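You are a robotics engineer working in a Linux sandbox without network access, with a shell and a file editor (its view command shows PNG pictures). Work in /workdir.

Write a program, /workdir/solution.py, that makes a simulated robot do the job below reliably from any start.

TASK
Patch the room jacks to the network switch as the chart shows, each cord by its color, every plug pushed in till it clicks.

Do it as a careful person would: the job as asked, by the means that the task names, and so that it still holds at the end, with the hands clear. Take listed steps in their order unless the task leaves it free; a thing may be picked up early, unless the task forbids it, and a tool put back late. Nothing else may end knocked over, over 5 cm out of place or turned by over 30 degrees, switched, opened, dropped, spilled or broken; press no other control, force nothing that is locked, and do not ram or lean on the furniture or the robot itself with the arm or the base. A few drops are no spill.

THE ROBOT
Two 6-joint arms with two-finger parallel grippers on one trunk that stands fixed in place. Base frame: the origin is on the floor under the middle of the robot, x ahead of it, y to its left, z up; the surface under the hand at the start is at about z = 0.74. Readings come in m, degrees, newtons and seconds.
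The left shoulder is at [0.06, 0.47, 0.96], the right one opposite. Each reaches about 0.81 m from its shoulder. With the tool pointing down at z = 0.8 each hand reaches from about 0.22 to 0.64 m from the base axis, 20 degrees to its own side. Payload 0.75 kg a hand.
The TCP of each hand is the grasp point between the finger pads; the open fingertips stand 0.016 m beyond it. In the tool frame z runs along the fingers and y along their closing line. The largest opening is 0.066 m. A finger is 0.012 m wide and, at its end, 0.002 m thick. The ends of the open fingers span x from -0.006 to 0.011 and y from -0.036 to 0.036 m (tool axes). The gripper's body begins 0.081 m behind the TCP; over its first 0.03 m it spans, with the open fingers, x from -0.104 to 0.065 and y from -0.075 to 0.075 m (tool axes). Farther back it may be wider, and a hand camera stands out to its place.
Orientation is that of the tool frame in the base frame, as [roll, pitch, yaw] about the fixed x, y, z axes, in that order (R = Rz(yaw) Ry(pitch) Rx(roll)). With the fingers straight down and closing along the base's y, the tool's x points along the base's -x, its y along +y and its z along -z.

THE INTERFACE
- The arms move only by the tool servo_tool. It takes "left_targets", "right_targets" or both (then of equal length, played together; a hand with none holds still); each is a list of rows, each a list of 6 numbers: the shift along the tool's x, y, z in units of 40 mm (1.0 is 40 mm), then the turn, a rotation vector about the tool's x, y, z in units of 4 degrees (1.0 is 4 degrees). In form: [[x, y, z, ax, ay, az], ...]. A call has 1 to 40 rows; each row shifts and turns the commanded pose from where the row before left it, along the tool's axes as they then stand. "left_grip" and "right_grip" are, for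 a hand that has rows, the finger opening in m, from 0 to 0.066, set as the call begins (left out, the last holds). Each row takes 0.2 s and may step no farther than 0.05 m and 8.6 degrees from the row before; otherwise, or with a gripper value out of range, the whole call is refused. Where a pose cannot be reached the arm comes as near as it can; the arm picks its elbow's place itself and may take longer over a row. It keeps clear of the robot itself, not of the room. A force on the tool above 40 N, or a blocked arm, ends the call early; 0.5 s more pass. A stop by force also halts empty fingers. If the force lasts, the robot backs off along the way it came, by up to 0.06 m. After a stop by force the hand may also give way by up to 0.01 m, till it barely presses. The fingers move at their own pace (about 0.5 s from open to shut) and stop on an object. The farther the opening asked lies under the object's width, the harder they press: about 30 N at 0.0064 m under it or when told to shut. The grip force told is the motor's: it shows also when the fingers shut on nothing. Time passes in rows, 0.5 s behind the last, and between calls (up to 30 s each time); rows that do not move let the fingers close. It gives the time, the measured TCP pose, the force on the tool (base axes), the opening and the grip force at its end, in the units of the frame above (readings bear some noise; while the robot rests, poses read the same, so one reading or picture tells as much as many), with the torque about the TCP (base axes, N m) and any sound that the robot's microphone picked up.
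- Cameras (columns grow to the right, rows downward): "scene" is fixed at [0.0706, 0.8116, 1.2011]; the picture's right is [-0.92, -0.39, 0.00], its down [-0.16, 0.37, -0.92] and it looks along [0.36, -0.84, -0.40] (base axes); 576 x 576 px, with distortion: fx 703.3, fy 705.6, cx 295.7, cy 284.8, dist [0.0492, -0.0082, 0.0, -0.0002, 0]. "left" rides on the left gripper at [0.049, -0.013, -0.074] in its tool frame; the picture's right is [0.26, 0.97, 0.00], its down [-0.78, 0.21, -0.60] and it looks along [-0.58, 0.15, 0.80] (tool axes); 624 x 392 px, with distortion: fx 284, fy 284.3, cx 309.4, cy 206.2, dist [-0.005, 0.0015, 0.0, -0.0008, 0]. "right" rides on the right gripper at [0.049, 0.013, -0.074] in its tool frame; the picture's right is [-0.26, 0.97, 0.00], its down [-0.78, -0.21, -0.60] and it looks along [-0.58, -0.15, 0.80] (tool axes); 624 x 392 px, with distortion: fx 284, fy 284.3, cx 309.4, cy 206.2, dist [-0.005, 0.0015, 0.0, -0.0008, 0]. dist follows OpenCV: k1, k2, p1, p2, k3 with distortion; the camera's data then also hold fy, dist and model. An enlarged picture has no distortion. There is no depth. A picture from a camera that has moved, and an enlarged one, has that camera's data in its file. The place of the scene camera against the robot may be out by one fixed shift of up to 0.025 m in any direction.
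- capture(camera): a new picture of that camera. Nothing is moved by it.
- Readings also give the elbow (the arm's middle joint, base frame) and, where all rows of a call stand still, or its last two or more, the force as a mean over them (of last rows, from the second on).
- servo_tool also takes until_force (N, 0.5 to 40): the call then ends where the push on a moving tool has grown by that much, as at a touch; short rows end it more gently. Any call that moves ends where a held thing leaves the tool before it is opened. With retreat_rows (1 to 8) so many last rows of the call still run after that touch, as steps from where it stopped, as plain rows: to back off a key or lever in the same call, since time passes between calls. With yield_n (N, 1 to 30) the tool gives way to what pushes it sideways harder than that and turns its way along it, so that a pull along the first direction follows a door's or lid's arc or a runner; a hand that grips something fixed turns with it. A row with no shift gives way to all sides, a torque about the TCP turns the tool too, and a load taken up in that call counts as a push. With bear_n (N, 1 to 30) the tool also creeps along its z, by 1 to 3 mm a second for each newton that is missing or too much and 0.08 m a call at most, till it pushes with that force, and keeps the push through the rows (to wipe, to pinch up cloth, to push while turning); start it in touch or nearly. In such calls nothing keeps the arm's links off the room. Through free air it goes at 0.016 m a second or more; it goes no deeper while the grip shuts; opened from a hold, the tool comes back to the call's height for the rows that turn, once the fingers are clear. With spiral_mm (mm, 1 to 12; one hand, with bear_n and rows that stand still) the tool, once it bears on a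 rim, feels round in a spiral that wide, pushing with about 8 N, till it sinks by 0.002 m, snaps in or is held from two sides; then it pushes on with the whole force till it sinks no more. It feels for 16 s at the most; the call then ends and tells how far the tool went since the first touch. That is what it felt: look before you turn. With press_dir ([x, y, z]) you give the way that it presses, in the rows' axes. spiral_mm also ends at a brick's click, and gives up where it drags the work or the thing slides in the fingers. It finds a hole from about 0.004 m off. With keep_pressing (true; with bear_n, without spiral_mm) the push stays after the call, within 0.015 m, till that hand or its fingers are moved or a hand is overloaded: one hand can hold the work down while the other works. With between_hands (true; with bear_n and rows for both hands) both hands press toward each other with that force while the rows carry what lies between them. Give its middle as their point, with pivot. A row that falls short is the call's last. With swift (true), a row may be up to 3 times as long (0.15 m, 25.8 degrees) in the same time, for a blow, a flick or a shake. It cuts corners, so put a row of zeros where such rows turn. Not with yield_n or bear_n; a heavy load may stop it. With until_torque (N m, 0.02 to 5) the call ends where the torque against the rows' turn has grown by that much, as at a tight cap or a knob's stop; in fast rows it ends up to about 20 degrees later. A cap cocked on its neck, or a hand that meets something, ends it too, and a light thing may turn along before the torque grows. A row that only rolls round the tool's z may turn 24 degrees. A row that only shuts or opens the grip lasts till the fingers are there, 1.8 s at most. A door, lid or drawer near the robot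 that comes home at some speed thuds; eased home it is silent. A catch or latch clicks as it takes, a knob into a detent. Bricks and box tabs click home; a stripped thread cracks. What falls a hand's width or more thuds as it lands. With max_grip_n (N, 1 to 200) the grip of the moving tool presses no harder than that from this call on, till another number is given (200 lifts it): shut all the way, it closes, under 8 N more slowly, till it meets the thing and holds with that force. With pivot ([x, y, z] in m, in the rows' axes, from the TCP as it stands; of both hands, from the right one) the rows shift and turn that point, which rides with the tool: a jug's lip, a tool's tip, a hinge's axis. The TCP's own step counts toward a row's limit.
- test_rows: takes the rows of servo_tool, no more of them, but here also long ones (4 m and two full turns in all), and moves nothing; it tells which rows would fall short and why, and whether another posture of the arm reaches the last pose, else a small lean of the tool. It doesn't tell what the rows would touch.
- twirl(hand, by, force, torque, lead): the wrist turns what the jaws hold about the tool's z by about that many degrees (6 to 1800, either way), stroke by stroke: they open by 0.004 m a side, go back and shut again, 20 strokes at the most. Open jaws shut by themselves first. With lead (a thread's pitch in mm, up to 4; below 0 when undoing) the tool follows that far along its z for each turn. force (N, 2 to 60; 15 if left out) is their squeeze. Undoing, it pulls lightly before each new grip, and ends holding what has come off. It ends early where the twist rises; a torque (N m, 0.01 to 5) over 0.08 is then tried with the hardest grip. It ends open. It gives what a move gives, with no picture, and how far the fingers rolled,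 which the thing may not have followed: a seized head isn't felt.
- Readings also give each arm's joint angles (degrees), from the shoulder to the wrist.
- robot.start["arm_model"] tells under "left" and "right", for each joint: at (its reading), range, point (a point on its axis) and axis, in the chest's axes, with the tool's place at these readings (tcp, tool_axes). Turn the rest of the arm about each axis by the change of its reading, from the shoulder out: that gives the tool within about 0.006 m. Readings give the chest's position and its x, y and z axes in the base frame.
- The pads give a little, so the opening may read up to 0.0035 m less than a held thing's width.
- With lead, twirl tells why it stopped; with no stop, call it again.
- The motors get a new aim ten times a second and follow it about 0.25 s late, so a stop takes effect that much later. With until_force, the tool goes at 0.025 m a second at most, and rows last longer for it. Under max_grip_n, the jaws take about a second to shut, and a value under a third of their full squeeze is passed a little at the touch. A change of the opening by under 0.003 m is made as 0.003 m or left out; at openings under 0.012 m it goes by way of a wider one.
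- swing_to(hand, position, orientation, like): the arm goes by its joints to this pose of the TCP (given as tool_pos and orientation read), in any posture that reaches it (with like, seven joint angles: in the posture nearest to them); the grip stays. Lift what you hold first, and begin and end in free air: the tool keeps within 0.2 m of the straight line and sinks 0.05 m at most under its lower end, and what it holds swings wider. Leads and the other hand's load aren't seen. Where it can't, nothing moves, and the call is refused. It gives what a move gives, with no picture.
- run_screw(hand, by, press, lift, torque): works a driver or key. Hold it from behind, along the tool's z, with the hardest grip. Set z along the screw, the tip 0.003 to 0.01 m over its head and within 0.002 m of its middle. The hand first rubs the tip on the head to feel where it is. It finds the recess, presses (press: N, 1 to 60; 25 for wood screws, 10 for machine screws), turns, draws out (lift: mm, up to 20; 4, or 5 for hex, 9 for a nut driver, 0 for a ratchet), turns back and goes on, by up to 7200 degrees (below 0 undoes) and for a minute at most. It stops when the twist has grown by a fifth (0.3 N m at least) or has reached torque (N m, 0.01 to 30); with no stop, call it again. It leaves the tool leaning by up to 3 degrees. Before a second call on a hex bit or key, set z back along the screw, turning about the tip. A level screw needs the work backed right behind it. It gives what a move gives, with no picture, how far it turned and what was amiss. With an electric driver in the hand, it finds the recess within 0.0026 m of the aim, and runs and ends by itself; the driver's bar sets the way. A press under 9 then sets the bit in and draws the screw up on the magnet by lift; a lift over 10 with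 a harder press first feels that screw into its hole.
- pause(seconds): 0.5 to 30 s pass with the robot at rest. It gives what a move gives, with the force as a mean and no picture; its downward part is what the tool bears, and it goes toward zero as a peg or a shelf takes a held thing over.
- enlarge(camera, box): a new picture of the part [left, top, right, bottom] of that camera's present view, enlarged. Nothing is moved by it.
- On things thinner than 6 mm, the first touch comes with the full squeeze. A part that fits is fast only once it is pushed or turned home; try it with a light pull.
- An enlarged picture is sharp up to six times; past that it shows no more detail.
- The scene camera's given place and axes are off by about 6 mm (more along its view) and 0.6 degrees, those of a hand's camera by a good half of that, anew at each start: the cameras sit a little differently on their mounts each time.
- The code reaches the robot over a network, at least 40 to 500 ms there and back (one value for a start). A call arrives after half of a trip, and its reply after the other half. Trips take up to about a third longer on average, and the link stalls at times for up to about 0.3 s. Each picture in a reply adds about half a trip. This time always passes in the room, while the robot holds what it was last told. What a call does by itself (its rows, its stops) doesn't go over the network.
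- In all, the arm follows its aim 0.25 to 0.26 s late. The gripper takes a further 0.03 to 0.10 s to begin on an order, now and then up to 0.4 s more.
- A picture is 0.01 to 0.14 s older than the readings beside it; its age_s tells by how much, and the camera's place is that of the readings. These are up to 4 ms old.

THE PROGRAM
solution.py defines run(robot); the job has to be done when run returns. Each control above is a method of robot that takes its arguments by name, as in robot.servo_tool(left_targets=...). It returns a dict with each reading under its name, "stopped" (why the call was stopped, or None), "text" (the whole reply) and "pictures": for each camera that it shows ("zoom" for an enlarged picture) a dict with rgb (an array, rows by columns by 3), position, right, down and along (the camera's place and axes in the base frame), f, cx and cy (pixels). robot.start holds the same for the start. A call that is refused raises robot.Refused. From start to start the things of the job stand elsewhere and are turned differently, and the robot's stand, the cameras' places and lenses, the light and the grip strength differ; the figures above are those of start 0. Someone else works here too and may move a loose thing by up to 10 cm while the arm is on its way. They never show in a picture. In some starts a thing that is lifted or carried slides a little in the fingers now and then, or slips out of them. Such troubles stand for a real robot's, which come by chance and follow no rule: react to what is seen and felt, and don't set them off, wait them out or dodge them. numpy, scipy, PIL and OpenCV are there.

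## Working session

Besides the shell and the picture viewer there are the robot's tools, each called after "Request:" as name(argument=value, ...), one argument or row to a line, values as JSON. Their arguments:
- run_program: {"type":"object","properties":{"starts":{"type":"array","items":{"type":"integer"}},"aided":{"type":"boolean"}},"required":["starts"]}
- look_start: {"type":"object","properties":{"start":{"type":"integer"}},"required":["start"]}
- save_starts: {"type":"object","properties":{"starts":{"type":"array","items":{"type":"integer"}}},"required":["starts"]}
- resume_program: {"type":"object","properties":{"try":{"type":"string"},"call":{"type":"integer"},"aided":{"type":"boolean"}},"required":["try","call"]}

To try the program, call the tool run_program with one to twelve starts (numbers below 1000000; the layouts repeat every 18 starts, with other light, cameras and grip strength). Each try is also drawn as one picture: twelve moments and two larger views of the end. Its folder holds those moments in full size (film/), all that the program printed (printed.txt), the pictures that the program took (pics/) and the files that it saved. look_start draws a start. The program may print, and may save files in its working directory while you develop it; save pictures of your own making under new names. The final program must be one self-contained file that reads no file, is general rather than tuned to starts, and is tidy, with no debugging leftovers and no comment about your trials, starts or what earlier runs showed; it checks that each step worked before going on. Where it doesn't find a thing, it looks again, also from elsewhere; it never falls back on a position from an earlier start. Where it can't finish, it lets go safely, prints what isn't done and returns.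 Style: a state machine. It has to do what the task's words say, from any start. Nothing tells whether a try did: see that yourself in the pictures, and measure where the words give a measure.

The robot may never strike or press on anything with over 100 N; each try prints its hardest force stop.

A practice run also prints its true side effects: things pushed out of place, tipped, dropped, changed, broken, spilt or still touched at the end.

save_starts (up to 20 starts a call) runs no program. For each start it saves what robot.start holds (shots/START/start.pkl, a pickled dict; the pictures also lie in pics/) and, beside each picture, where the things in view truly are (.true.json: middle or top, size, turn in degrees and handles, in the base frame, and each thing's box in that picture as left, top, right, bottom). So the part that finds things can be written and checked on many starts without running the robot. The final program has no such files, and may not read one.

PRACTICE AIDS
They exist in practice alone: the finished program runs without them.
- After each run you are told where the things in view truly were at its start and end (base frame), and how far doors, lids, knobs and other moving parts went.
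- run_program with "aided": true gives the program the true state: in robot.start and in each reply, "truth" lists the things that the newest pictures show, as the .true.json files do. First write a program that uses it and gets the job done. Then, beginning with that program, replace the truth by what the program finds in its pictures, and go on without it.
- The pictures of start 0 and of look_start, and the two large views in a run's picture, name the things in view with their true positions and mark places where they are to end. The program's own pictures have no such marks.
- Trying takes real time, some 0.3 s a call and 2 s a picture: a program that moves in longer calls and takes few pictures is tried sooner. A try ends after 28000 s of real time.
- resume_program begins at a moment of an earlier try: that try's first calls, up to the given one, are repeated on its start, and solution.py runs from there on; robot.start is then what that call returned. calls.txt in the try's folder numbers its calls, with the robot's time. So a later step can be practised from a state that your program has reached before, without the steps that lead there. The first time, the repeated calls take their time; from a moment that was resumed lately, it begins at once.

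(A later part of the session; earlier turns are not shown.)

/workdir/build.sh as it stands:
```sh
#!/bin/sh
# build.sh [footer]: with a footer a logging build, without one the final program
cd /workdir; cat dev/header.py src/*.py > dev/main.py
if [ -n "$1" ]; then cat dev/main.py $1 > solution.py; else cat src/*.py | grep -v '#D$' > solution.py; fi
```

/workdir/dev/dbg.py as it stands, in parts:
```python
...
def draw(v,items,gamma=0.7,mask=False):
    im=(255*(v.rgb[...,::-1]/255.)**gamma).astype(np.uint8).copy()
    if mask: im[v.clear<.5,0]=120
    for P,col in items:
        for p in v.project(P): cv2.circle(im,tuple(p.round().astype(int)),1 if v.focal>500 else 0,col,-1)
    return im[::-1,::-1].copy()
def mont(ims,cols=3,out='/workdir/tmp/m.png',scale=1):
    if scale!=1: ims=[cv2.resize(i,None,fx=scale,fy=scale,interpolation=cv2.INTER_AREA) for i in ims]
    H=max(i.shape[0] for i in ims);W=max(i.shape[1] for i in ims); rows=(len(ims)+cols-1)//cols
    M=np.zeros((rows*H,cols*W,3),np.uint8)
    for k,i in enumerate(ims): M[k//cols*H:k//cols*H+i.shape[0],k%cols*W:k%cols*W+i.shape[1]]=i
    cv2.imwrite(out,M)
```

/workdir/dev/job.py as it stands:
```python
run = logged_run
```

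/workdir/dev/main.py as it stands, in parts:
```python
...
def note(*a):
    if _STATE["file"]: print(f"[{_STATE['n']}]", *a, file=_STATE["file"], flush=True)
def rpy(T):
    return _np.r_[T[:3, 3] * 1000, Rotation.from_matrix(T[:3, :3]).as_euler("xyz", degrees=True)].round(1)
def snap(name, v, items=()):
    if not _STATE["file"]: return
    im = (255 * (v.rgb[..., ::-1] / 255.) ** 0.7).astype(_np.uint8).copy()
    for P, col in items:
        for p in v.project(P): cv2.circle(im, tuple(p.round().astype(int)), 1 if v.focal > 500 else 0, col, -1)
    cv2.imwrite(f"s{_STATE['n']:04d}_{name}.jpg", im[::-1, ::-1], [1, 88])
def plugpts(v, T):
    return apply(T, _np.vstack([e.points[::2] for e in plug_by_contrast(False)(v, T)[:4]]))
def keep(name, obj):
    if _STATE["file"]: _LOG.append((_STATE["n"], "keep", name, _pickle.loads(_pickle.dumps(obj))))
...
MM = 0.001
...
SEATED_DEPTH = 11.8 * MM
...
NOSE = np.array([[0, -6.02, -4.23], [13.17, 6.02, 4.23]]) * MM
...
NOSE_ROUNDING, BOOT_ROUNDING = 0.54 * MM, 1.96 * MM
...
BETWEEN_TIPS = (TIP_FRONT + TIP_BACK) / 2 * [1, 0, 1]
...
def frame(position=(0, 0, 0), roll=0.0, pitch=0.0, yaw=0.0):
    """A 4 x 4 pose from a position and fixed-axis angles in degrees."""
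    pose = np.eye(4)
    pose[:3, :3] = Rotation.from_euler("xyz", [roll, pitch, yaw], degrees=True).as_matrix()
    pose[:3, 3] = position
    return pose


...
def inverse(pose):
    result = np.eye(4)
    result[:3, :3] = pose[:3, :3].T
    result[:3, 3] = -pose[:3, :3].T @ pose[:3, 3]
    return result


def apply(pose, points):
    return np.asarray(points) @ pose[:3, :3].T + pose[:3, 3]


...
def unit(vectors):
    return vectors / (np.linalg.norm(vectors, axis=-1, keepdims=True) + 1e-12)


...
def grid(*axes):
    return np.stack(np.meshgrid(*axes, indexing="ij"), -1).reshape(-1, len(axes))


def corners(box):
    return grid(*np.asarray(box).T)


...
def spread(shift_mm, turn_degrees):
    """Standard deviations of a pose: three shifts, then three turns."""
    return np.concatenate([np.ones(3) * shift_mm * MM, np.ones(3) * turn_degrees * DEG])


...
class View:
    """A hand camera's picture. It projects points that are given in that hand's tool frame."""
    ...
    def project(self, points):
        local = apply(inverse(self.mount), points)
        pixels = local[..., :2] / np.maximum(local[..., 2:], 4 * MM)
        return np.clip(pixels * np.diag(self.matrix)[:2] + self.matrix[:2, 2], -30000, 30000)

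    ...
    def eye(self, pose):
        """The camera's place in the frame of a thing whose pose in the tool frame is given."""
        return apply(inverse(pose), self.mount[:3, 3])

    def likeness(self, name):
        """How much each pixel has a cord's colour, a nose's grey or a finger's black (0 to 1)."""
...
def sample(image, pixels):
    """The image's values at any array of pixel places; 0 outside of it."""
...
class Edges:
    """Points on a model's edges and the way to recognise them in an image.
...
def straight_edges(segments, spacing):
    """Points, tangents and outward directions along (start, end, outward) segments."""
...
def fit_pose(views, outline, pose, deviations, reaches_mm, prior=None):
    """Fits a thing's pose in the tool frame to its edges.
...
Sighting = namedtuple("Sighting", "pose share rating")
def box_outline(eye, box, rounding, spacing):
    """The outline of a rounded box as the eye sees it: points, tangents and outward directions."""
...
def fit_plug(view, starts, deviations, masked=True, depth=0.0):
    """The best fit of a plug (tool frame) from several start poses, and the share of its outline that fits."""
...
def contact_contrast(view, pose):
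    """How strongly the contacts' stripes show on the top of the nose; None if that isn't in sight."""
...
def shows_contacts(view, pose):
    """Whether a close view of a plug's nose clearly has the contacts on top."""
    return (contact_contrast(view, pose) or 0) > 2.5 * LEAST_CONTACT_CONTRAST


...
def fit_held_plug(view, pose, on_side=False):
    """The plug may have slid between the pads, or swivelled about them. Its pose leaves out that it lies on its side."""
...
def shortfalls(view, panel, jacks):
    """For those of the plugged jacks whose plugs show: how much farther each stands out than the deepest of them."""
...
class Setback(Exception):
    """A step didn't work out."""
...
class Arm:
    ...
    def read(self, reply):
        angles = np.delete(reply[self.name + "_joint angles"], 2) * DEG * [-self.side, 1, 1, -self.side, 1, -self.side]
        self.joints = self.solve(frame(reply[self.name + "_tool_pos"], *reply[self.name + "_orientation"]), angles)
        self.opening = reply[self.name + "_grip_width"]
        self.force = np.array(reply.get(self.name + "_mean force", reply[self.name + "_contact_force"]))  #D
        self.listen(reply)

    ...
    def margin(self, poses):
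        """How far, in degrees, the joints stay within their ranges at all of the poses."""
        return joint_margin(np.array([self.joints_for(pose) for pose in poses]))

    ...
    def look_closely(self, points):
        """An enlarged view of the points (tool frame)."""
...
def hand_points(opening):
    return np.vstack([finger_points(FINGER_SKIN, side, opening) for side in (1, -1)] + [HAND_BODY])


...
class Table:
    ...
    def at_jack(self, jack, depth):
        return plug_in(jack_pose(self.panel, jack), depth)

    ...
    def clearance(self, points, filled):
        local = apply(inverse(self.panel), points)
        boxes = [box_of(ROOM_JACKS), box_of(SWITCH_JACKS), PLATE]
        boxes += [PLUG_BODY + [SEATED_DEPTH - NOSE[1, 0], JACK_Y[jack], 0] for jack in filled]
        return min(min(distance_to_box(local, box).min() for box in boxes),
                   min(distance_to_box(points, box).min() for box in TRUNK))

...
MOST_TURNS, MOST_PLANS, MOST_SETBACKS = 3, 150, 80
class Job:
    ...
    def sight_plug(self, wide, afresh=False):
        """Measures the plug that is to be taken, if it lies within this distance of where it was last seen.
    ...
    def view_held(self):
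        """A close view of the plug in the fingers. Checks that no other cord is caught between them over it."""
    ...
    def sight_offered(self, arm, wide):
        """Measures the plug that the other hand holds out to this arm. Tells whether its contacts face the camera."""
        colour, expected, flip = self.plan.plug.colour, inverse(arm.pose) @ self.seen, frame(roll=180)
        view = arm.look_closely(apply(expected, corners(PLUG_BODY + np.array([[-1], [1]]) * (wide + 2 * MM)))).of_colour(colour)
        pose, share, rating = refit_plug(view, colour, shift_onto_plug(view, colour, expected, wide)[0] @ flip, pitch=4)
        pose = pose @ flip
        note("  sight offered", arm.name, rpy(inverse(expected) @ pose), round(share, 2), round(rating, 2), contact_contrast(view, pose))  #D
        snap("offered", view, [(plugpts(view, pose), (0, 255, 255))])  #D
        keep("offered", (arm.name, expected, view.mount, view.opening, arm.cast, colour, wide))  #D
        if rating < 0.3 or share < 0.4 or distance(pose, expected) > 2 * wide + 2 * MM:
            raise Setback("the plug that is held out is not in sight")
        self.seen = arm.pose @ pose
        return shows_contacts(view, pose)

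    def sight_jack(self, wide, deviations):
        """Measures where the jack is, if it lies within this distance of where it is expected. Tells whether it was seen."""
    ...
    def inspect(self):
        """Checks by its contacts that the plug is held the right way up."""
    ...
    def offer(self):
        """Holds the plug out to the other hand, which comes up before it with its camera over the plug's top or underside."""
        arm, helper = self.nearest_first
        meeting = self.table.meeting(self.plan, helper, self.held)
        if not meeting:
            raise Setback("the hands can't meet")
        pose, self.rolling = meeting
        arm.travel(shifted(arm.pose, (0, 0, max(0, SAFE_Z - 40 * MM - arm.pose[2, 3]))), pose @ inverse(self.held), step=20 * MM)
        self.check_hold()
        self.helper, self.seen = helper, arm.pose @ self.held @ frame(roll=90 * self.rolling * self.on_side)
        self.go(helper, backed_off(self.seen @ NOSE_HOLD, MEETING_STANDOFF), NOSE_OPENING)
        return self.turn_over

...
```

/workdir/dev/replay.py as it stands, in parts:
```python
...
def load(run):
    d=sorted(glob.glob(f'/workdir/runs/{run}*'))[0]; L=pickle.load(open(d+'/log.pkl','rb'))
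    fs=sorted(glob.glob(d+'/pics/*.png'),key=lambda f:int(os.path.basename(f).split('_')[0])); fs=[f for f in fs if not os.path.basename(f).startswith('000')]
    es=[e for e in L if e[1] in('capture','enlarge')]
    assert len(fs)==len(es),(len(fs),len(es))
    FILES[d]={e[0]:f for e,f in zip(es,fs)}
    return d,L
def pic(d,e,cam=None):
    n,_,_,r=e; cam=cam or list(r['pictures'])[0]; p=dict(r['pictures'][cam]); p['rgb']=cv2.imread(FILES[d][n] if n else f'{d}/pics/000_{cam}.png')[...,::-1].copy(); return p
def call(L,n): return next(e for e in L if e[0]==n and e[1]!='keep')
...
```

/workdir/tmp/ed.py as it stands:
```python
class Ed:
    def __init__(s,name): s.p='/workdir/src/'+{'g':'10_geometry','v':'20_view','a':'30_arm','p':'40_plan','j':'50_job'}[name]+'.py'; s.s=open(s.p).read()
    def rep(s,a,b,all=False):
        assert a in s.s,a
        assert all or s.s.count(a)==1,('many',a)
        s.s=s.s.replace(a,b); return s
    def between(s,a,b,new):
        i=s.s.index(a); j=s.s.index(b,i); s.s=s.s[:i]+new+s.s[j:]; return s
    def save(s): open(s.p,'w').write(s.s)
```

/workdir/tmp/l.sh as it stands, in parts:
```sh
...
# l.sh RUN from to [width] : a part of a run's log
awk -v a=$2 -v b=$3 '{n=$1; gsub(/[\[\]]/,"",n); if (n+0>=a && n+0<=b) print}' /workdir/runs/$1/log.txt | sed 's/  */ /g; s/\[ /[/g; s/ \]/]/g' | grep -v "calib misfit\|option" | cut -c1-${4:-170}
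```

View /workdir/tmp/m.png

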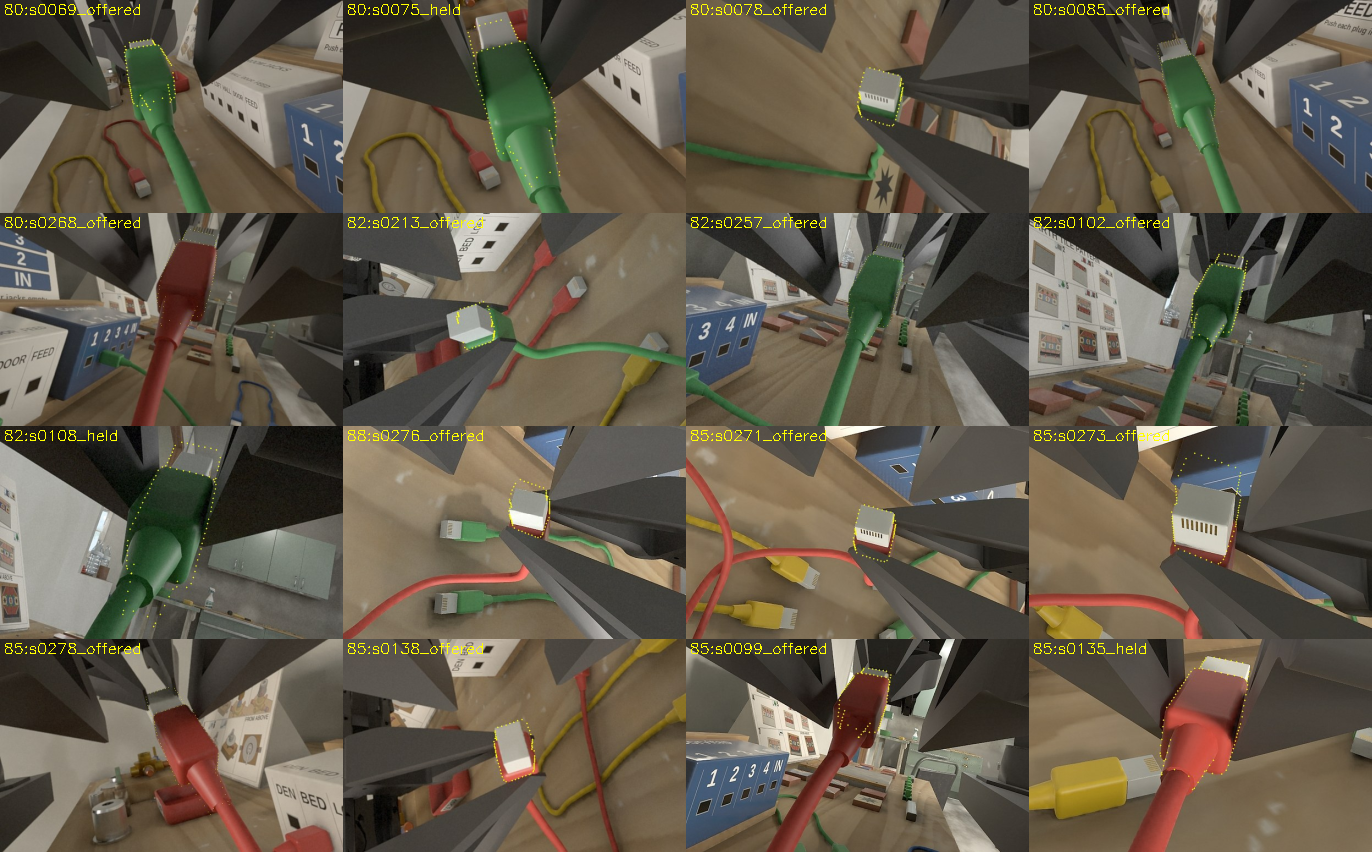

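```bash
cd /workdir && for s in 80 82 85 88; do echo "== $s"; awk '/STATE regrip/{f=1} f&&/sight offered|travel|  held |on side|contacts/{print} /STATE (carry|offer|recover)/{f=0}' runs/036_start$s/log.txt | sed 's/  */ /g; s/\[ /[/g; s/ \]/]/g; s/\(\.[0-9][0-9][0-9]\)[0-9]*/\1/g; s/sight offered/SO/; s/lag.*//' | awk '/SO/{printf "\n%s |", $0; t=0; next} /travel/{if(t==0) printf " %s %s %s |", $5,$6,$7; t=1; next} /held/{sub(/^\[[0-9]*\]/,""); printf "%s |", $0}'; echo; done; python3 - <<'EOF'
import pickle
for s in (80,82,85,88):
    log=pickle.load(open(f'/workdir/runs/036_start{s}/log.pkl','rb'))
    import re
    W={n:r for n,k,_,r in log if k!='keep' and 'left_grip_width' in r}
    out=[]
    lines=open(f'/workdir/runs/036_start{s}/log.txt').read().split('\n')
    arm=None
    for i,l in enumerate(lines):
        if 'PLAN' in l: arm=l.split()[2]
        if '  contacts' in l:
            n=int(l[1:l.index(']')]); m=max(k for k in W if k<=n); out.append((n,round(W[m][arm+'_grip_width']*1000,1)))
    print(s,out)
EOF
```

```text
== 80

[69] SO right [5.9 0.9 -3. 1.9 10.6 -1.3] 0.68 0.55 0.001 | [-0.7 0.1 0.6] |
[85] SO right [0.4 -1.2 -3.5 0.3 -1.3 2.3] 0.81 0.94 0.083 | [1.3 1.5 0.5] | held [-1.7 0. 0.8 -0.1 0.8 -0.1] 0.9 |
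[165] SO left [-0. 0.7 0.3 -3. -1.9 2.9] 0.79 0.88 0.001 | [-2.1 -1.1 3.4] |
[181] SO left [2.8 0.9 -2.4 1.3 -0.5 3.2] 0.59 0.76 0.003 | [0.4 -0.2 0.9] |
[197] SO left [3.3 -0.2 -2.4 -4.3 -6.8 -0.6] 0.75 0.85 0.084 | [-0.3 0.6 1.4] | held [1.1 0.6 -1.5 0.7 0. -0.5] 0.8 |
[251] SO left [0.2 1.6 2.1 -1.4 -0.8 2.3] 0.65 0.92 0.001 | [-2. 0.8 0.9] |
[268] SO left [-4. 1.9 9.8 5.7 2.9 5.7] 0.66 0.91 0.009 | [-0. 0.2 -0.8] | held [1.5 0. 1.9 -1.7 -11.5 -0.8] 0.83 |
== 82

[102] SO left [7.7 0.6 -6.7 -2.1 -2.8 0.6] 0.67 0.68 0.010 | [0.7 -0.8 2.8] | held [-3.8 0.4 0.9 1. -12.8 0.2] 0.48 |
[188] SO left [1.7 -1.2 0.2 -0.5 1.7 1.2] 0.65 0.89 0.001 | [-1. -0.1 1.1] |
[204] SO left [1.2 1.3 -5. 0.9 6.2 1.6] 0.66 0.51 0.003 | [1.1 -2.4 0.6] |
[257] SO left [-0.2 -0.1 2.9 1. 7.3 1.5] 0.65 0.86 0.005 | [1.7 -1.6 1.2] | held [-0.3 0. 1.4 -2.5 -7.4 -0.9] 0.87 |
[322] SO left [2.3 1.7 -3.1 -1.4 1.9 0.4] 0.68 0.85 0.007 | [1.6 -1.4 1.9] | held [-1.7 0.1 0.5 -0.6 -8.1 -0.5] 0.85 |
== 85

[99] SO left [7.6 6.5 -0.7 0.4 9.1 3.8] 0.69 0.5 0.004 | [-0.9 -0.4 -0.5] | held [0.4 0. 3.9 3. -6. -0.8] 0.41 |
[145] SO left [-2.6 4.3 -1.6 4.4 -5.1 4.] 0.48 0.94 0.005 | [0.9 -0.3 0.7] |
[161] SO left [3.7 0.9 1.9 0.4 -10.9 -4.5] 0.76 0.44 0.262 | [-1. 0.2 -3.9] | held [2. 0.2 3.4 0.1 -2.5 -0.4] 0.68 |
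[246] SO right [-0.6 4.3 -6. 1.7 0. -2.2] 0.73 0.89 0.126 | [0.9 0.2 2.8] |
[262] SO right [5.4 0.6 -0.6 0.1 -0.1 -0.7] 0.73 1.0 0.005 | [0.7 -0.3 2.3] |
[278] SO right [-6.8 -8. -6.4 -4.6 -6.7 4.] 0.5 0.82 0.003 | [1.1 -0.3 1.4] |
[294] SO right [11.1 -0.6 -11.7 -0.9 -0.9 0.8] 0.65 0.9 0.001 |
== 88

[119] SO left [-1.4 5.3 -5.9 3.3 5. 2.4] 0.67 0.45 0.003 | [0.7 -0.8 1.4] |
[135] SO left [-3.1 -2.1 -1.3 3.6 8.6 1.2] 0.72 0.88 0.006 | [1.5 -0.3 -1.] | held [2.1 -0.1 3.1 -0.4 -9.2 -1.5] 0.86 |
[251] SO right [-0.8 0.4 -2.9 1.1 0.7 -2.5] 0.76 0.92 0.002 | [-0.7 -0.3 1.] |
[267] SO right [5.1 2.3 -9.2 -3.3 -2.3 -5.1] 0.56 0.78 0.004 | [1.1 -0.7 1.2] |
80 [(59, 12.9), (75, 11.9), (91, 12.9), (153, 12.9), (171, 12.9), (187, 11.9), (203, 12.9), (240, 12.9), (257, 12.9), (274, 12.9), (304, 12.9)]
82 [(91, 13.0), (108, 11.9), (139, 13.0), (177, 13.0), (194, 13.0), (210, 11.9), (246, 13.0), (263, 13.0), (312, 11.9), (328, 13.0)]
85 [(89, 12.7), (105, 11.9), (135, 12.9), (151, 11.9), (167, 12.7), (234, 12.9), (252, 12.7), (268, 11.8), (284, 12.9), (329, 12.9)]
88 [(109, 12.9), (125, 12.0), (141, 13.0), (239, 12.9), (257, 12.9), (273, 12.0), (309, 13.0)]
```

```bash
cd /workdir && cat dev/replay.py | head -40; cat dev/dbg.py | head -30; python3 - <<'EOF'
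import pickle,glob,collections
C=collections.Counter()
for d in sorted(glob.glob('/workdir/runs/03[15]_start*')):
    log=pickle.load(open(d+'/log.pkl','rb'))
    W={n:r for n,k,_,r in log if k!='keep' and 'left_grip_width' in r}
    out=[]
    for l in open(d+'/log.txt'):
        if 'PLAN' in l: arm=l.split()[2]
        if '  held ' in l:
            n=int(l[1:l.index(']')]); m=max(k for k in W if k<=n); C[round(W[m][arm+'_grip_width']*1000,1)]+=1
print(sorted(C.items()))
EOF
```

```text
import sys; sys.path.insert(0,'/workdir/dev')
from dbg import *
import main, glob, json, os
FILES={}
def load(run):
    d=sorted(glob.glob(f'/workdir/runs/{run}*'))[0]; L=pickle.load(open(d+'/log.pkl','rb'))
    fs=sorted(glob.glob(d+'/pics/*.png'),key=lambda f:int(os.path.basename(f).split('_')[0])); fs=[f for f in fs if not os.path.basename(f).startswith('000')]
    es=[e for e in L if e[1] in('capture','enlarge')]
    assert len(fs)==len(es),(len(fs),len(es))
    FILES[d]={e[0]:f for e,f in zip(es,fs)}
    return d,L
def pic(d,e,cam=None):
    n,_,_,r=e; cam=cam or list(r['pictures'])[0]; p=dict(r['pictures'][cam]); p['rgb']=cv2.imread(FILES[d][n] if n else f'{d}/pics/000_{cam}.png')[...,::-1].copy(); return p
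def call(L,n): return next(e for e in L if e[0]==n and e[1]!='keep')
class Fake:
    def __init__(s,d,L):
        s.start=dict(L[0][3]); s.start['pictures']={c:pic(d,L[0],c) for c in ('left','right')}
import sys; sys.path.insert(0,'/workdir/dev')
from main import *; import pickle,time
np.set_printoptions(precision=2,suppress=True,linewidth=170)
def vec(T): return to_vector(T)/spread(1,1)
def rpy(T): return np.r_[T[:3,3]*1000,Rotation.from_matrix(T[:3,:3]).as_euler('xyz',degrees=True)]
def toolof(r,h): return frame(r[h+'_tool_pos'],*r[h+'_orientation'])
def draw(v,items,gamma=0.7,mask=False):
    im=(255*(v.rgb[...,::-1]/255.)**gamma).astype(np.uint8).copy()
    if mask: im[v.clear<.5,0]=120
    for P,col in items:
        for p in v.project(P): cv2.circle(im,tuple(p.round().astype(int)),1 if v.focal>500 else 0,col,-1)
    return im[::-1,::-1].copy()
def mont(ims,cols=3,out='/workdir/tmp/m.png',scale=1):
    if scale!=1: ims=[cv2.resize(i,None,fx=scale,fy=scale,interpolation=cv2.INTER_AREA) for i in ims]
    H=max(i.shape[0] for i in ims);W=max(i.shape[1] for i in ims); rows=(len(ims)+cols-1)//cols
    M=np.zeros((rows*H,cols*W,3),np.uint8)
    for k,i in enumerate(ims): M[k//cols*H:k//cols*H+i.shape[0],k%cols*W:k%cols*W+i.shape[1]]=i
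    cv2.imwrite(out,M)
[(12.7, 131), (12.8, 105), (12.9, 116), (13.0, 199), (13.1, 2), (13.2, 3)]
```

```bash
cd /workdir/tmp && cat > e2.py <<'EOF'
from ed import Ed
v=Ed('v')
v.between("def fit_held_plug(","def shortfalls(",'''def fit_held_plug(view, pose, roll=0):
    """The plug may have slid between the pads, or swivelled about them. Its pose leaves out the quarter turns of its roll."""
    pivot, rolled = frame(apply(inverse(pose), BETWEEN_TIPS) * [1, 0, 1]), frame(roll=roll)
    changes = sorted(itertools.product((0, -2, 2), (0, -2, 2), (0, -7, 7, -15, 15)), key=lambda c: abs(c[0]) + abs(c[1]) + abs(c[2]) / 4)
    starts = [pose @ pivot @ frame((x * MM, 0, z * MM), pitch=pitch) @ inverse(pivot) @ rolled for x, z, pitch in changes]
    fit, share = fit_plug(view, starts, spread((3, 3, 0.7), (2, 2, 8)) if roll == 90 else spread((3, 0.7, 3), (2, 8, 2)), masked=False)
    return fit @ inverse(rolled), share


def nose_edges(view, pose):
    """The outline of a nose that is seen from the front, and the crease between its front and its top."""
    tip, side, top = NOSE[1] - 0.3 * NOSE_ROUNDING
    crease = straight_edges([((tip, -side, top), (tip, side, top), (0, 0, 1))], 0.8 * MM)
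    return [Edges(*part, view.tone, "any", 0.1) for part in (box_outline(view.eye(pose), NOSE, NOSE_ROUNDING, 0.8 * MM), crease)]


def find_nose(view, colour, pose, wide):
    """The Sighting of a plug that points at the camera from near the pose, while fingers may hide most of its boot."""
    points, _, outward = box_outline(view.eye(pose), NOSE, NOSE_ROUNDING, 3 * MM)
    at_base = points[:, 0] < 1 * MM
    collar = points[at_base] + 1.1 * MM * outward[at_base]
    parts = ((points - 1.1 * MM * outward, "grey", 0.6), (collar, colour, 0.4), (points + 1.1 * MM * outward, "grey", -0.3))
    sight = unit(view.eye(pose) - NOSE.mean(0))
    across, steps = unit(np.cross(sight, (0, 0, 1))), np.arange(-wide, wide + 0.1 * MM, 0.8 * MM)
    shifts = grid(steps, steps, np.linspace(-wide, wide, 5)) @ [across, np.cross(sight, across), sight]
    rating = sum(weight * sample(view.likeness(name), view.project(apply(pose, places + shifts[:, None]))).mean(1)
                 for places, name, weight in parts)
    best = (rating - np.linalg.norm(shifts, axis=1)).argmax()
    fit, share, _ = fit_pose([view], nose_edges, pose @ frame(shifts[best]), spread(5, (1.5, 3, 3)), (1.5, 1.0, 0.6, 0.3, 0.25))
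    return Sighting(fit, share, rating[best])


''')
v.save()
EOF
python3 e2.py; cd ..; ./build.sh dev/job.py; cat > tmp/n1.py <<'EOF'
import sys; sys.path.insert(0,'/workdir/dev')
from replay import *
ims=[]
for run in sys.argv[1:]:
    d,L=load(run); lines=open(d+'/log.txt').read().split('\n'); state={}; st=None
    for l in lines:
        if 'STATE' in l: st=l.split()[-1]
        if 'sight offered' in l: state[int(l[1:l.index(']')])]=(st,l)
    for n,k,nm,o in L:
        if k=='keep' and nm=='offered' and state[n][0]=='turn_over':
            name,exp,mount,op,cast,colour,wide=o
            v=View(pic(d,call(L,n)),mount,op,cast)
            pose,share,rating=find_nose(v,colour,exp,wide)
            print(run[-2:],n,rpy(inverse(exp)@pose).round(1),round(share,2),round(rating,2),np.round(contact_contrast(v,pose) or -1,3),'  old',' '.join(state[n][1].split()[4:])[:45])
            im=draw(v,[(apply(pose,np.vstack([e.points for e in nose_edges(v,pose)])),(0,255,255))])
            c=(v.size-1-v.project(apply(pose,NOSE.mean(0)))).astype(int); r=int(v.focal*0.014/np.linalg.norm(v.eye(pose)))
            im=cv2.resize(np.pad(im,((200,200),(200,200),(0,0)))[c[1]+200-r:c[1]+200+r,c[0]+200-r:c[0]+200+r],(150,150)); cv2.putText(im,f'{run[-2:]}:{n}',(2,12),0,.4,(0,255,255)); ims.append(im)
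mont(ims,9)
EOF
python3 tmp/n1.py 036_start80 036_start82 036_start85 036_start88 | sed 's/  */ /g'
```

```text
80 62 [ 6.6 -4. 5.2 -0.1 0. 0.1] 0.93 1.0 -1 old [ 5.4 -4. 4.9 -0.5 0.8 0.2] 0.84 1.0 None
80 64 [-0.9 -0.3 0.1 0.1 0.3 0.3] 0.94 1.0 0.268 old [-0.7 -0.1 0.1 1.1 -0. -1.7] 0.63 1.0 0.26444
80 78 [ 4.7 -2.9 -3.5 -0.1 0.4 -0. ] 1.0 1.0 0.15 old [ 7.2 -2.8 -3.8 0.4 -6.3 -2.8] 0.73 0.72 None
80 80 [-2.7 -0.5 0.4 -0. 6.8 2.9] 1.0 1.0 0.306 old [-2.2 -0.5 0.3 0.7 4.7 2.6] 0.65 0.61 0.31833
80 157 [ 2. -5.2 -4.4 -2.3 -1.5 1.9] 0.95 0.99 -1 old [-2.3 -5.7 -5.8 -1.3 -0.2 1.2] 0.81 0.9 0.151
80 159 [ 2.8 0.1 1.6 -0.9 -1.9 0.7] 0.94 1.0 0.295 old [ 2.6 0.1 1.7 -1.3 -1.2 1. ] 0.81 0.9 0.29617
80 174 [ 1.7 -5. -3.9 -0. -0.8 1.2] 0.97 0.99 0.0 old [ 1.8 -5.1 -3.8 -0.2 -1. 2.1] 0.76 0.94 0.000
80 176 [-1. 0.1 0.9 0.3 2. -1.2] 0.86 1.0 0.001 old [ 0.3 0. 1.3 -0.8 -0.3 0.8] 0.77 0.95 0.00062
80 190 [ 1.8 -5. 3.9 -3.3 -0.6 3.3] 1.0 0.91 -1 old [ 3.6 -5.1 2.8 -4.3 -8.9 4.8] 0.79 0.43 None
80 192 [-1.6 0.6 1.9 0.2 8.4 0.4] 0.99 1.0 0.0 old [-1.4 0.7 1.8 0.1 6.7 0.4] 0.68 0.69 0.000439
80 243 [ 1.9 -5.1 -2.2 -1.3 -1.5 1.4] 0.99 1.0 -1 old [ 1.4 -5.2 -2.3 -1.5 -1.2 1.8] 0.78 0.93 None
80 245 [-0.5 0.6 1. -0.1 -0.4 -0.4] 0.92 1.0 0.327 old [-1.6 0.5 0.5 -0.4 0.3 -0.4] 0.76 0.95 0.3317
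80 260 [-0.4 -6. -0.3 -2.2 -6.2 -0.4] 0.95 0.97 -1 old [ 0. -6.2 -0.2 -2.3 -6.5 1.2] 0.73 0.88 None
80 262 [-0.8 0.5 1.2 -0.3 0.2 -1.3] 1.0 1.0 0.001 old [-0.4 0.3 1.3 -0.6 -0. 0.1] 0.64 0.96 0.00085
82 95 [ 5.2 3. 4.3 -0.4 -0. 1. ] 0.95 0.97 -1 old [ 4.4 3. 4.1 -0.5 0.3 0.8] 0.87 0.86 None
82 97 [ 0.1 0.2 0.5 -0.3 -0.6 0.4] 0.9 0.97 0.396 old [-2.1 0. -0.5 -0.3 0.7 0.7] 0.74 0.9 0.365829
82 180 [6.2 1.7 4.5 0.1 0.2 1. ] 0.93 0.95 0.211 old [4.3 1.6 3.9 0.6 1. 0.7] 0.85 0.96 0.21849538
82 182 [ 0.9 0.4 0.7 -0.8 -1. 0.6] 0.95 1.0 0.348 old [ 0.2 0.3 0.5 -0.7 -0.1 0.8] 0.75 0.95 0.3614
82 197 [6.4 2.8 4.4 0.7 0.5 0. ] 0.97 0.96 0.001 old [5.8 2.7 4.2 0.6 0.5 0.2] 0.93 0.92 0.0014711
82 199 [-0.2 0.3 0.1 0.5 1.9 -0.4] 0.85 0.99 0.002 old [ 0.7 0.3 0.4 -0.7 -0.2 0.7] 0.74 0.93 0.0016
82 213 [ 4. 12.1 0.9 2.4 -1.8 1.3] 0.58 0.7 -1 old [-22.8 11.4 -9.8 2.8 -7.9 -1.1] 0.49 0.09 Non
82 249 [ 4.6 2.6 4.3 -0.3 1.1 0.8] 0.95 0.98 0.001 old [ 4.6 2.7 4.2 -0. 1. 0.4] 0.93 0.91 0.0011518
82 251 [-1.3 0.1 -0.2 0.5 1.8 0.1] 0.94 0.98 0.002 old [-0.8 0.1 -0.2 -0.5 -0. 0.5] 0.91 0.9 0.00163
82 315 [ 3.6 -1.1 -3.2 0.4 0.5 2. ] 0.84 0.8 0.001 old [ 5.8 -1.7 -3.3 -1.2 -4.6 6. ] 0.82 0.92 None
82 317 [-0.4 0.8 0.5 0.4 4.9 -0.2] 1.0 1.0 0.001 old [-0. 0.9 0.5 0. 3.8 -0.1] 0.84 0.71 0.0004705
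85 92 [ 2.7 -3.2 -0.6 0.1 -1.2 0.7] 0.97 0.98 -1 old [ 2.1 -3.3 -0.8 0.2 -1. 0.9] 0.76 0.96 None
85 94 [-1.5 0. 0.9 0.7 2.2 -0.9] 0.84 1.0 0.23 old [-1.2 0.1 0.9 0.1 0.1 -0.7] 0.79 0.94 0.30175
85 138 [-16. -4.3 0.5 -0.6 2. 6.5] 0.85 0.75 -1 old [-13.2 -3.2 -4.1 3.3 1.5 0.7] 0.74 0.38 0.001
85 140 [ 0.8 0.9 4.7 -1.5 2. -0.3] 0.67 0.77 0.001 old [ 7.5 0.6 1.3 0.3 -2. -0.9] 0.7 0.35 0.002684
85 154 [ 2.2 0.7 4.8 1.2 -2.4 0.9] 0.81 0.72 -1 old [ 4.7 -1.2 5.4 -1.2 -3.9 11.2] 0.81 0.87 None
85 156 [-0.3 0.2 0.2 0. 1.2 -0.2] 1.0 1.0 0.001 old [-0.8 0.1 -0.2 1.1 0.5 -0.5] 0.88 1.0 0.00069
85 238 [ 1.2 -1. 1.8 0.4 0.9 -0.7] 0.98 1.0 0.0 old [ 1.7 -0.9 1.9 0.5 0.5 -1.5] 0.95 0.9 None
85 240 [-0. -0.4 0.7 0.2 0.3 -0.2] 1.0 1.0 0.001 old [-0. -0.4 0.7 0.3 0. -0.1] 0.82 0.93 0.000710
85 255 [ 3.6 -0.5 1.6 0.7 -0.9 -0.7] 0.95 0.99 -1 old [ 2.5 -0.4 1.3 0.7 -0.1 -0.7] 0.88 0.92 None
85 257 [-0.4 -0.2 1.1 -0.1 0.6 0.4] 0.93 1.0 0.477 old [ 0.2 -0.1 1.3 0.5 0.2 -1.1] 0.73 0.94 0.4750
85 271 [-3.2 -3.4 -2.1 -0.5 1. 2.2] 0.98 0.99 0.311 old [-1.8 -3.1 -2.8 -0.6 -5.4 0.1] 0.64 0.7 None
85 273 [-1. -0.4 1.2 0.3 6.6 2.3] 0.99 1.0 0.467 old [ 1.5 0.6 -5.9 -7.3 -1.6 -0.6] 0.53 0.34 0.00
85 287 [-3.1 -0.1 -3.9 -0.7 0.6 -1. ] 0.7 0.6 0.002 old [ 3.3 0.4 -6.2 5. -2.7 -4.7] 0.57 0.42 None
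85 289 [-4.7 1.9 2.5 -3.8 4.1 -5.9] 0.52 0.73 0.006 old [ 1.9 -0.1 0.6 -5.8 0.1 -4. ] 0.45 0.59 0.001
88 112 [ 6.4 -2. -4.9 -0.9 -1.1 0.5] 0.98 1.0 0.163 old [ 5.5 -2. -5.2 -0.7 -0.8 0.2] 0.8 0.94 0.1689
88 114 [-0.3 0.1 0.7 -0.3 -0.3 0.3] 1.0 1.0 0.346 old [-0.7 0.1 0.5 0.1 0.1 0.1] 0.76 0.96 0.352368
88 128 [ 4.2 -2. 3.4 0.1 -1. 0.8] 0.85 1.0 -1 old [ 4.2 -2. 3.3 0.2 -1.6 0.9] 0.83 0.99 None
88 130 [-0.8 0.6 0.3 0.3 1.7 -0.7] 1.0 1.0 0.328 old [-0.2 0.6 0.3 -0.1 0.2 -0.1] 0.78 0.8 0.35134
88 243 [ 6. -7.2 -0.4 0.6 -0.5 -0.5] 0.92 0.95 0.331 old [ 5.7 -7.2 -0.4 0.3 0.2 -0.1] 0.93 0.93 0.340
88 245 [-1.9 0.4 -0.4 0.6 -0.2 -0.6] 0.91 0.99 0.468 old [-2.2 0.5 -0.4 1.6 0.5 -1.4] 0.59 0.99 0.4670
88 260 [ 5.4 -7.8 -0.8 0.3 1.1 0.3] 0.95 0.98 0.002 old [ 6.6 -7.8 -0.4 0.8 0. -0. ] 0.93 0.92 0.0018
88 262 [-0.5 -0.7 0.5 0.1 1.3 -0.2] 0.88 0.99 0.001 old [-0.3 -0.7 0.6 0.8 0.1 -0.5] 0.75 0.91 0.0014
88 276 [ 0.8 -1.3 -6.3 0.6 0.4 2.3] 1.0 0.98 0.001 old [ -7.8 0.8 -14.5 -7.1 -5.9 1.8] 0.61 0.29 Non
```

View /workdir/tmp/m.png

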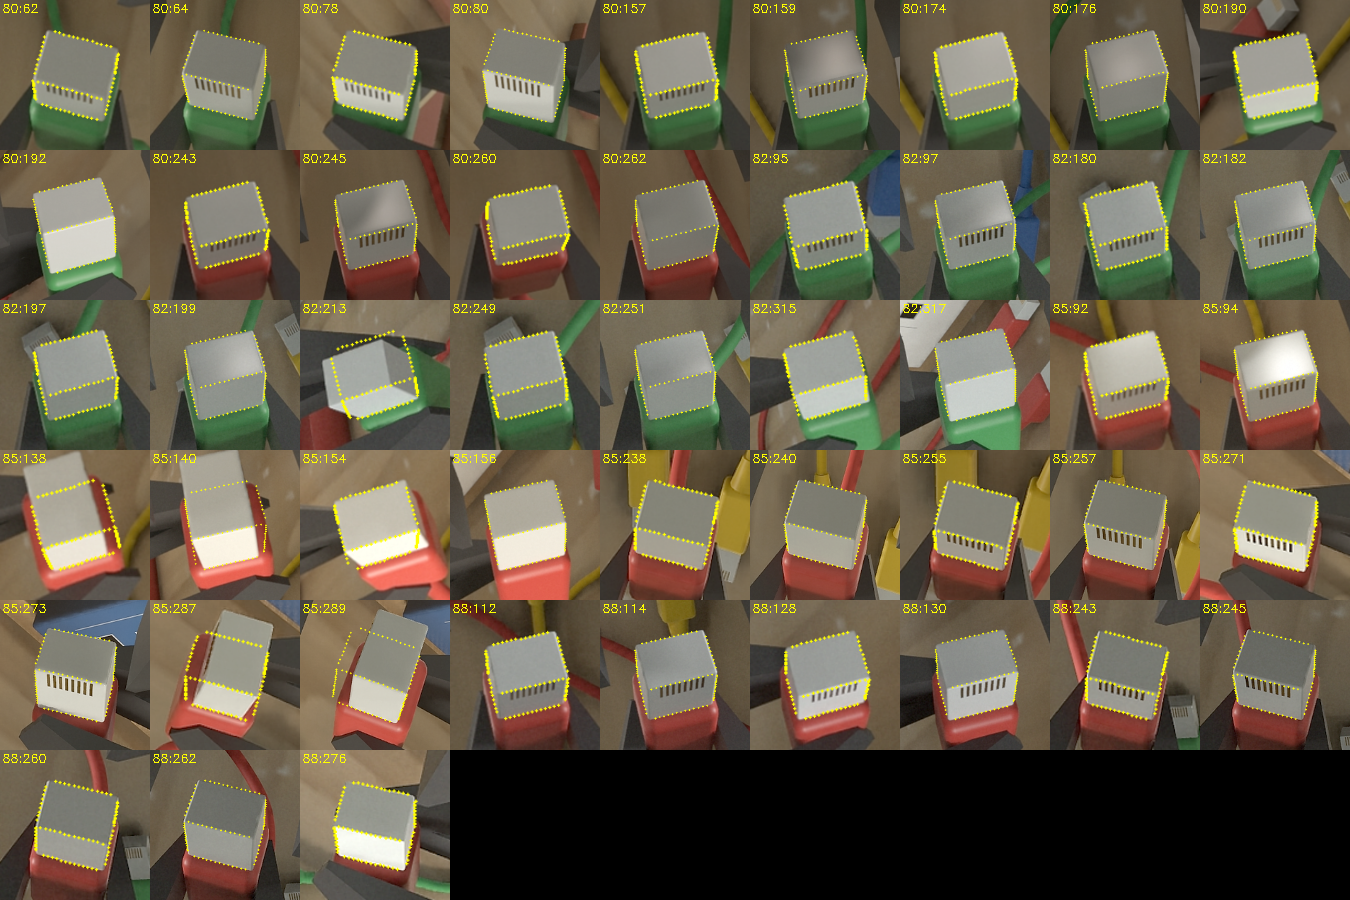

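```bash
cd /workdir/tmp && cat > e3.py <<'EOF'
from ed import Ed
j=Ed('j')
j.between("    def sight_held(self):","    def sight_jack(",'''    def well_held(self, pose, share):
        """Whether a plug that was seen to sit so between the fingers can be pushed in."""
        arm, gripped = self.arm, apply(inverse(pose), BETWEEN_TIPS)
        tool = self.table.at_jack(self.plan.jack, SEATED_DEPTH) @ inverse(pose)
        note("  held", rpy(inverse(self.plan.grasp.held) @ pose), round(share, 2))  #D
        return (share > 0.5 and -20 * MM < gripped[0] < -4 * MM and -12 * MM < gripped[2] < 3 * MM and arm.margin([tool]) > 0.5
                and self.table.clearance(apply(tool, hand_points(arm.opening)), self.table.filled) > 0.5 * MM)

    def sight_held(self):
        pose, share = fit_held_plug(self.view_held(), self.held)
        if not self.well_held(pose, share):
            raise Setback("the plug has shifted in the fingers")
        self.held = pose

    def sight_nose(self, wide):
        """Measures the plug that is held out to the other hand. Tells whether its contacts face that hand's camera."""
        helper, expected = self.helper, inverse(self.helper.pose) @ self.seen
        view = helper.look_closely(apply(expected, corners(NOSE + np.array([[-1], [1]]) * (wide + 4 * MM))))
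        pose, share, rating = find_nose(view, self.plan.plug.colour, expected, wide)
        note("  sight nose", helper.name, rpy(inverse(expected) @ pose), round(share, 2), round(rating, 2), contact_contrast(view, pose))  #D
        snap("nose", view, [(plugpts(view, pose), (0, 255, 255))])  #D
        keep("offered", (helper.name, expected, view.mount, view.opening, helper.cast, self.plan.plug.colour, wide))  #D
        if rating < 0.5 or share < 0.55:
            raise Setback("the plug that is held out is not in sight")
        self.seen = helper.pose @ pose
        return shows_contacts(view, pose)

''')
j.between("    def inspect(self):","    def offer(self):",'''    def inspect(self):
        """Checks how the plug is held. The boot is less high than wide, and the contacts are on its top."""
        view, self.on_side = self.view_held(), self.arm.opening < BOOT_ON_SIDE
        pose, share = fit_held_plug(view, self.held, 90 * self.on_side)
        upright = not self.on_side and shows_contacts(view, pose)
        note("  contacts", contact_contrast(view, pose), round(share, 2), self.arm.opening)  #D
        if upright and self.well_held(pose, share):
            self.held = pose
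            return self.carry
        if not upright and not self.on_side:
            pose, share = fit_held_plug(view, self.held, 180)
        note("  to turn", rpy(inverse(self.held) @ pose), round(share, 2))  #D
        snap("held", view, [(plugpts(view, pose @ frame(roll=90 * self.on_side)), (0, 255, 255))])  #D
        if share < 0.5 or self.turns == MOST_TURNS:
            raise Setback("the plug sits badly in the fingers")
        self.held, self.turns = pose, self.turns + 1
        return self.offer

''')
j.rep("self.sight_offered(helper, 14 * MM)","self.sight_nose(16 * MM)").rep("self.sight_offered(helper, 4 * MM)","self.sight_nose(5 * MM)")
j.rep("self.sight_offered(arm, 6 * MM)","self.sight_plug(6 * MM)")
j.rep("MOST_TURNS, MOST_PLANS, MOST_SETBACKS = 3,","MOST_TURNS, MOST_PLANS, MOST_SETBACKS = 2,")
j.save()
p=Ed('p')
p.rep("(-1 * MM, 6.5 * MM)\n","(-1 * MM, 6.5 * MM)\nBOOT_ON_SIDE = 12.4 * MM\n")
p.save()
EOF
python3 e3.py; cd ..; ./build.sh dev/job.py; python3 -m pyflakes dev/main.py 2>/dev/null | head; for s in 59 63 65 68 71 72 75 76; do echo "== $s"; grep "seated" runs/035_start$s/log.txt | sed 's/  */ /g; s/\[ /[/g; s/ \]/]/g' | awk '{printf "%s %s %s %s %s %s | ", $1,$3,substr($4,1,1),$5,$(NF-1),$NF} END{print ""}'; done
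```

```text
== 59
[1208] 1 r [1.5 0.95 0.73 | [1208] 3 g [1.1 0.89 1.0 | [1208] 5 y [-1.6 0.5 1.0 | [1208] 0 b [0. 0.0 0.0 | [1210] 8 r [1.3 0.84 1.0 | [1210] 7 g [1.8 0.29 1.0 | [1210] 6 b [2.1 0.46 1.0 | [1210] 10 y [1.6 0.81 1.0 | [1212] 1 r [2.6 0.83 1.0 | [1212] 3 g [1.1 0.89 1.0 | [1212] 5 y [1.3 0.57 1.0 | [1212] 0 b [2.4 0.75 0.0 | [1214] 8 r [1.2 0.73 1.0 | [1214] 7 g [1.3 0.77 1.0 | [1214] 6 b [1.4 0.77 1.0 | [1214] 10 y [1.6 0.86 1.0 | [1216] 1 r [1.4 1.0 1.0 | [1216] 3 g [1.1 0.89 1.0 | [1216] 5 y [0.6 0.59 1.0 | [1216] 0 b [2.4 0.45 0.0 | [1219] 1 r [1.6 0.89 1.0 | [1219] 3 g [1.6 0.84 1.0 | [1219] 5 y [1.4 0.48 1.0 | [1219] 0 b [1.7 0.85 1.0 | 
== 63
[532] 1 r [0. 0.0 0.0 | [532] 3 g [1.5 0.29 0.0 | [532] 0 b [0. 0.0 0.0 | [532] 5 y [1.8 0.94 1.0 | [534] 8 r [-7.5 0.41 1.0 | [534] 7 g [1.3 0.43 1.0 | [534] 6 b [1.6 0.95 1.0 | [534] 10 y [1.2 0.7 1.0 | [536] 1 r [0. 0.0 0.0 | [536] 3 g [0. 0.0 0.0 | [536] 0 b [0. 0.0 0.0 | [536] 5 y [1.4 0.52 1.0 | [538] 8 r [-6.3 0.44 1.0 | [538] 7 g [0.8 0.58 1.0 | [538] 6 b [1.5 0.92 1.0 | [538] 10 y [1.5 0.77 1.0 | [540] 1 r [0. 0.0 0.0 | [540] 3 g [0. 0.0 0.0 | [540] 0 b [0. 0.0 0.0 | [540] 5 y [1.2 0.49 0.99 | [542] 8 r [-4. 0.35 1.0 | [542] 7 g [1.9 0.4 1.0 | [542] 6 b [-1.2 0.49 1.0 | [542] 10 y [0.7 0.59 1.0 | [545] 1 r [0.7 0.95 1.0 | [545] 3 g [0.9 0.89 1.0 | [545] 0 b [1.7 0.88 1.0 | [545] 5 y [1.7 0.95 1.0 | [547] 8 r [-0.2 0.31 1.0 | [547] 7 g [1.4 0.41 1.0 | [547] 6 b [1.8 0.8 1.0 | [547] 10 y [1.2 0.56 1.0 | [549] 8 r [1.7 0.62 1.0 | [549] 7 g [1.4 0.58 1.0 | [549] 6 b [2. 0.8 1.0 | [549] 10 y [1.3 0.66 1.0 | 
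== 65
[448] 3 g [1.2 0.8 1.0 | [448] 1 r [0.9 0.93 1.0 | [448] 5 y [0.4 0.95 1.0 | [448] 0 b [1.8 0.9 1.0 | [450] 7 g [-1. 0.46 1.0 | [450] 8 r [1.4 0.83 1.0 | [450] 10 y [1.6 0.58 1.0 | [450] 6 b [1.4 0.95 1.0 | [452] 7 g [-0.8 0.49 1.0 | [452] 8 r [1.4 0.8 1.0 | [452] 10 y [1.5 0.73 1.0 | [452] 6 b [1.7 0.87 1.0 | [454] 7 g [1.1 0.45 1.0 | [454] 8 r [1.4 0.82 1.0 | [454] 10 y [1.6 0.65 1.0 | [454] 6 b [1.5 0.91 1.0 | [457] 7 g [0.7 0.2 1.0 | [457] 8 r [1.3 0.47 1.0 | [457] 10 y [1.5 0.61 1.0 | [457] 6 b [1.1 0.83 1.0 | [459] 7 g [-1.1 0.32 1.0 | [459] 8 r [1. 0.5 1.0 | [459] 10 y [1. 0.69 1.0 | [459] 6 b [1.8 0.81 1.0 | [461] 7 g [-1.1 0.31 1.0 | [461] 8 r [2.7 0.39 1.0 | [461] 10 y [1.1 0.62 1.0 | [461] 6 b [1.5 0.81 1.0 | 
== 68
[575] 1 r [1.7 0.93 1.0 | [575] 3 g [0.7 0.89 1.0 | [575] 5 y [1.5 0.99 1.0 | [575] 0 b [1.8 0.93 1.0 | [577] 8 r [1.5 0.71 1.0 | [577] 7 g [2. 0.82 1.0 | [577] 6 b [2.3 0.88 1.0 | [577] 10 y [0.8 0.69 1.0 | 
== 71
[653] 1 r [1. 0.86 1.0 | [653] 3 g [1.1 0.89 1.0 | [653] 0 b [2.8 0.82 1.0 | [653] 5 y [1.6 0.96 1.0 | [655] 7 g [2.4 0.44 1.0 | [655] 8 r [1.3 0.73 1.0 | [655] 6 b [1.4 0.95 1.0 | [655] 10 y [0.8 0.65 1.0 | [657] 7 g [1.2 0.42 1.0 | [657] 8 r [1.2 0.81 1.0 | [657] 6 b [1.9 0.93 1.0 | [657] 10 y [0.7 0.7 1.0 | [659] 7 g [0.2 0.26 1.0 | [659] 8 r [1.1 0.77 1.0 | [659] 6 b [1.6 0.95 1.0 | [659] 10 y [0.8 0.5 1.0 | [662] 7 g [-0.8 0.03 0.0 | [662] 8 r [-2.4 0.06 0.0 | [662] 6 b [0.6 0.18 0.0 | [662] 10 y [-6.1 0.02 0.0 | [664] 7 g [-0. 0.03 0.0 | [664] 8 r [2.1 0.06 0.0 | [664] 6 b [0. 0.0 0.0 | [664] 10 y [-9.7 0.09 0.0 | [666] 7 g [0. 0.02 0.0 | [666] 8 r [-4.7 0.05 0.0 | [666] 6 b [1.2 0.03 0.0 | [666] 10 y [-9.8 0.02 0.0 | 
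== 72
[501] 3 g [0. 0.0 0.0 | [501] 1 r [0. 0.0 0.0 | [501] 5 y [1. 0.36 1.0 | [501] 0 b [0. 0.0 0.0 | [503] 7 g [1.4 0.39 1.0 | [503] 8 r [1.1 0.45 1.0 | [503] 6 b [1.7 0.86 1.0 | [503] 10 y [1.8 0.66 1.0 | [505] 3 g [0. 0.0 0.0 | [505] 1 r [0. 0.0 0.0 | [505] 5 y [1. 0.35 1.0 | [505] 0 b [0. 0.0 0.0 | [507] 7 g [1.8 0.48 1.0 | [507] 8 r [1.1 0.42 1.0 | [507] 6 b [2. 0.92 1.0 | [507] 10 y [1.9 0.75 1.0 | [509] 3 g [0. 0.0 0.0 | [509] 1 r [0. 0.0 0.0 | [509] 5 y [1.3 0.57 1.0 | [509] 0 b [0. 0.0 0.0 | [511] 7 g [0.2 0.24 1.0 | [511] 8 r [1.5 0.41 1.0 | [511] 6 b [3.1 0.35 1.0 | [511] 10 y [0.9 0.66 1.0 | [514] 3 g [1.8 0.77 1.0 | [514] 1 r [1.9 0.88 1.0 | [514] 5 y [1.3 0.94 1.0 | [514] 0 b [0.5 0.84 1.0 | [516] 7 g [2. 0.23 1.0 | [516] 8 r [1. 0.37 1.0 | [516] 6 b [2.2 0.79 1.0 | [516] 10 y [1.9 0.54 1.0 | [518] 7 g [1.1 0.58 1.0 | [518] 8 r [0.9 0.65 1.0 | [518] 6 b [1.1 0.89 1.0 | [518] 10 y [2.2 0.64 1.0 | 
== 75
[664] 1 r [0.5 0.88 1.0 | [664] 3 g [1.1 0.76 1.0 | [664] 5 y [1.4 0.96 1.0 | [664] 0 b [2. 0.9 1.0 | [666] 8 r [3.2 0.57 1.0 | [666] 7 g [1.2 0.56 1.0 | [666] 10 y [1.3 0.63 1.0 | [666] 6 b [1.8 0.93 1.0 | 
== 76
[567] 3 g [2. 0.69 1.0 | [567] 1 r [0. 0.0 0.0 | [567] 0 b [0. 0.0 0.0 | [567] 5 y [1.2 0.83 1.0 | [569] 7 g [1.9 0.6 1.0 | [569] 8 r [1.6 0.7 1.0 | [569] 6 b [1. 0.81 1.0 | [569] 10 y [2.1 0.76 1.0 | [571] 3 g [1.5 0.83 1.0 | [571] 1 r [0. 0.0 0.0 | [571] 0 b [0. 0.0 0.0 | [571] 5 y [1.2 0.8 1.0 | [573] 3 g [1.5 0.82 1.0 | [573] 1 r [0. 0.0 0.0 | [573] 0 b [0. 0.0 0.0 | [573] 5 y [1.1 0.81 1.0 | [576] 3 g [1.4 0.8 1.0 | [576] 1 r [1.4 0.96 1.0 | [576] 0 b [0.7 0.92 1.0 | [576] 5 y [0.8 0.96 1.0 | 
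```

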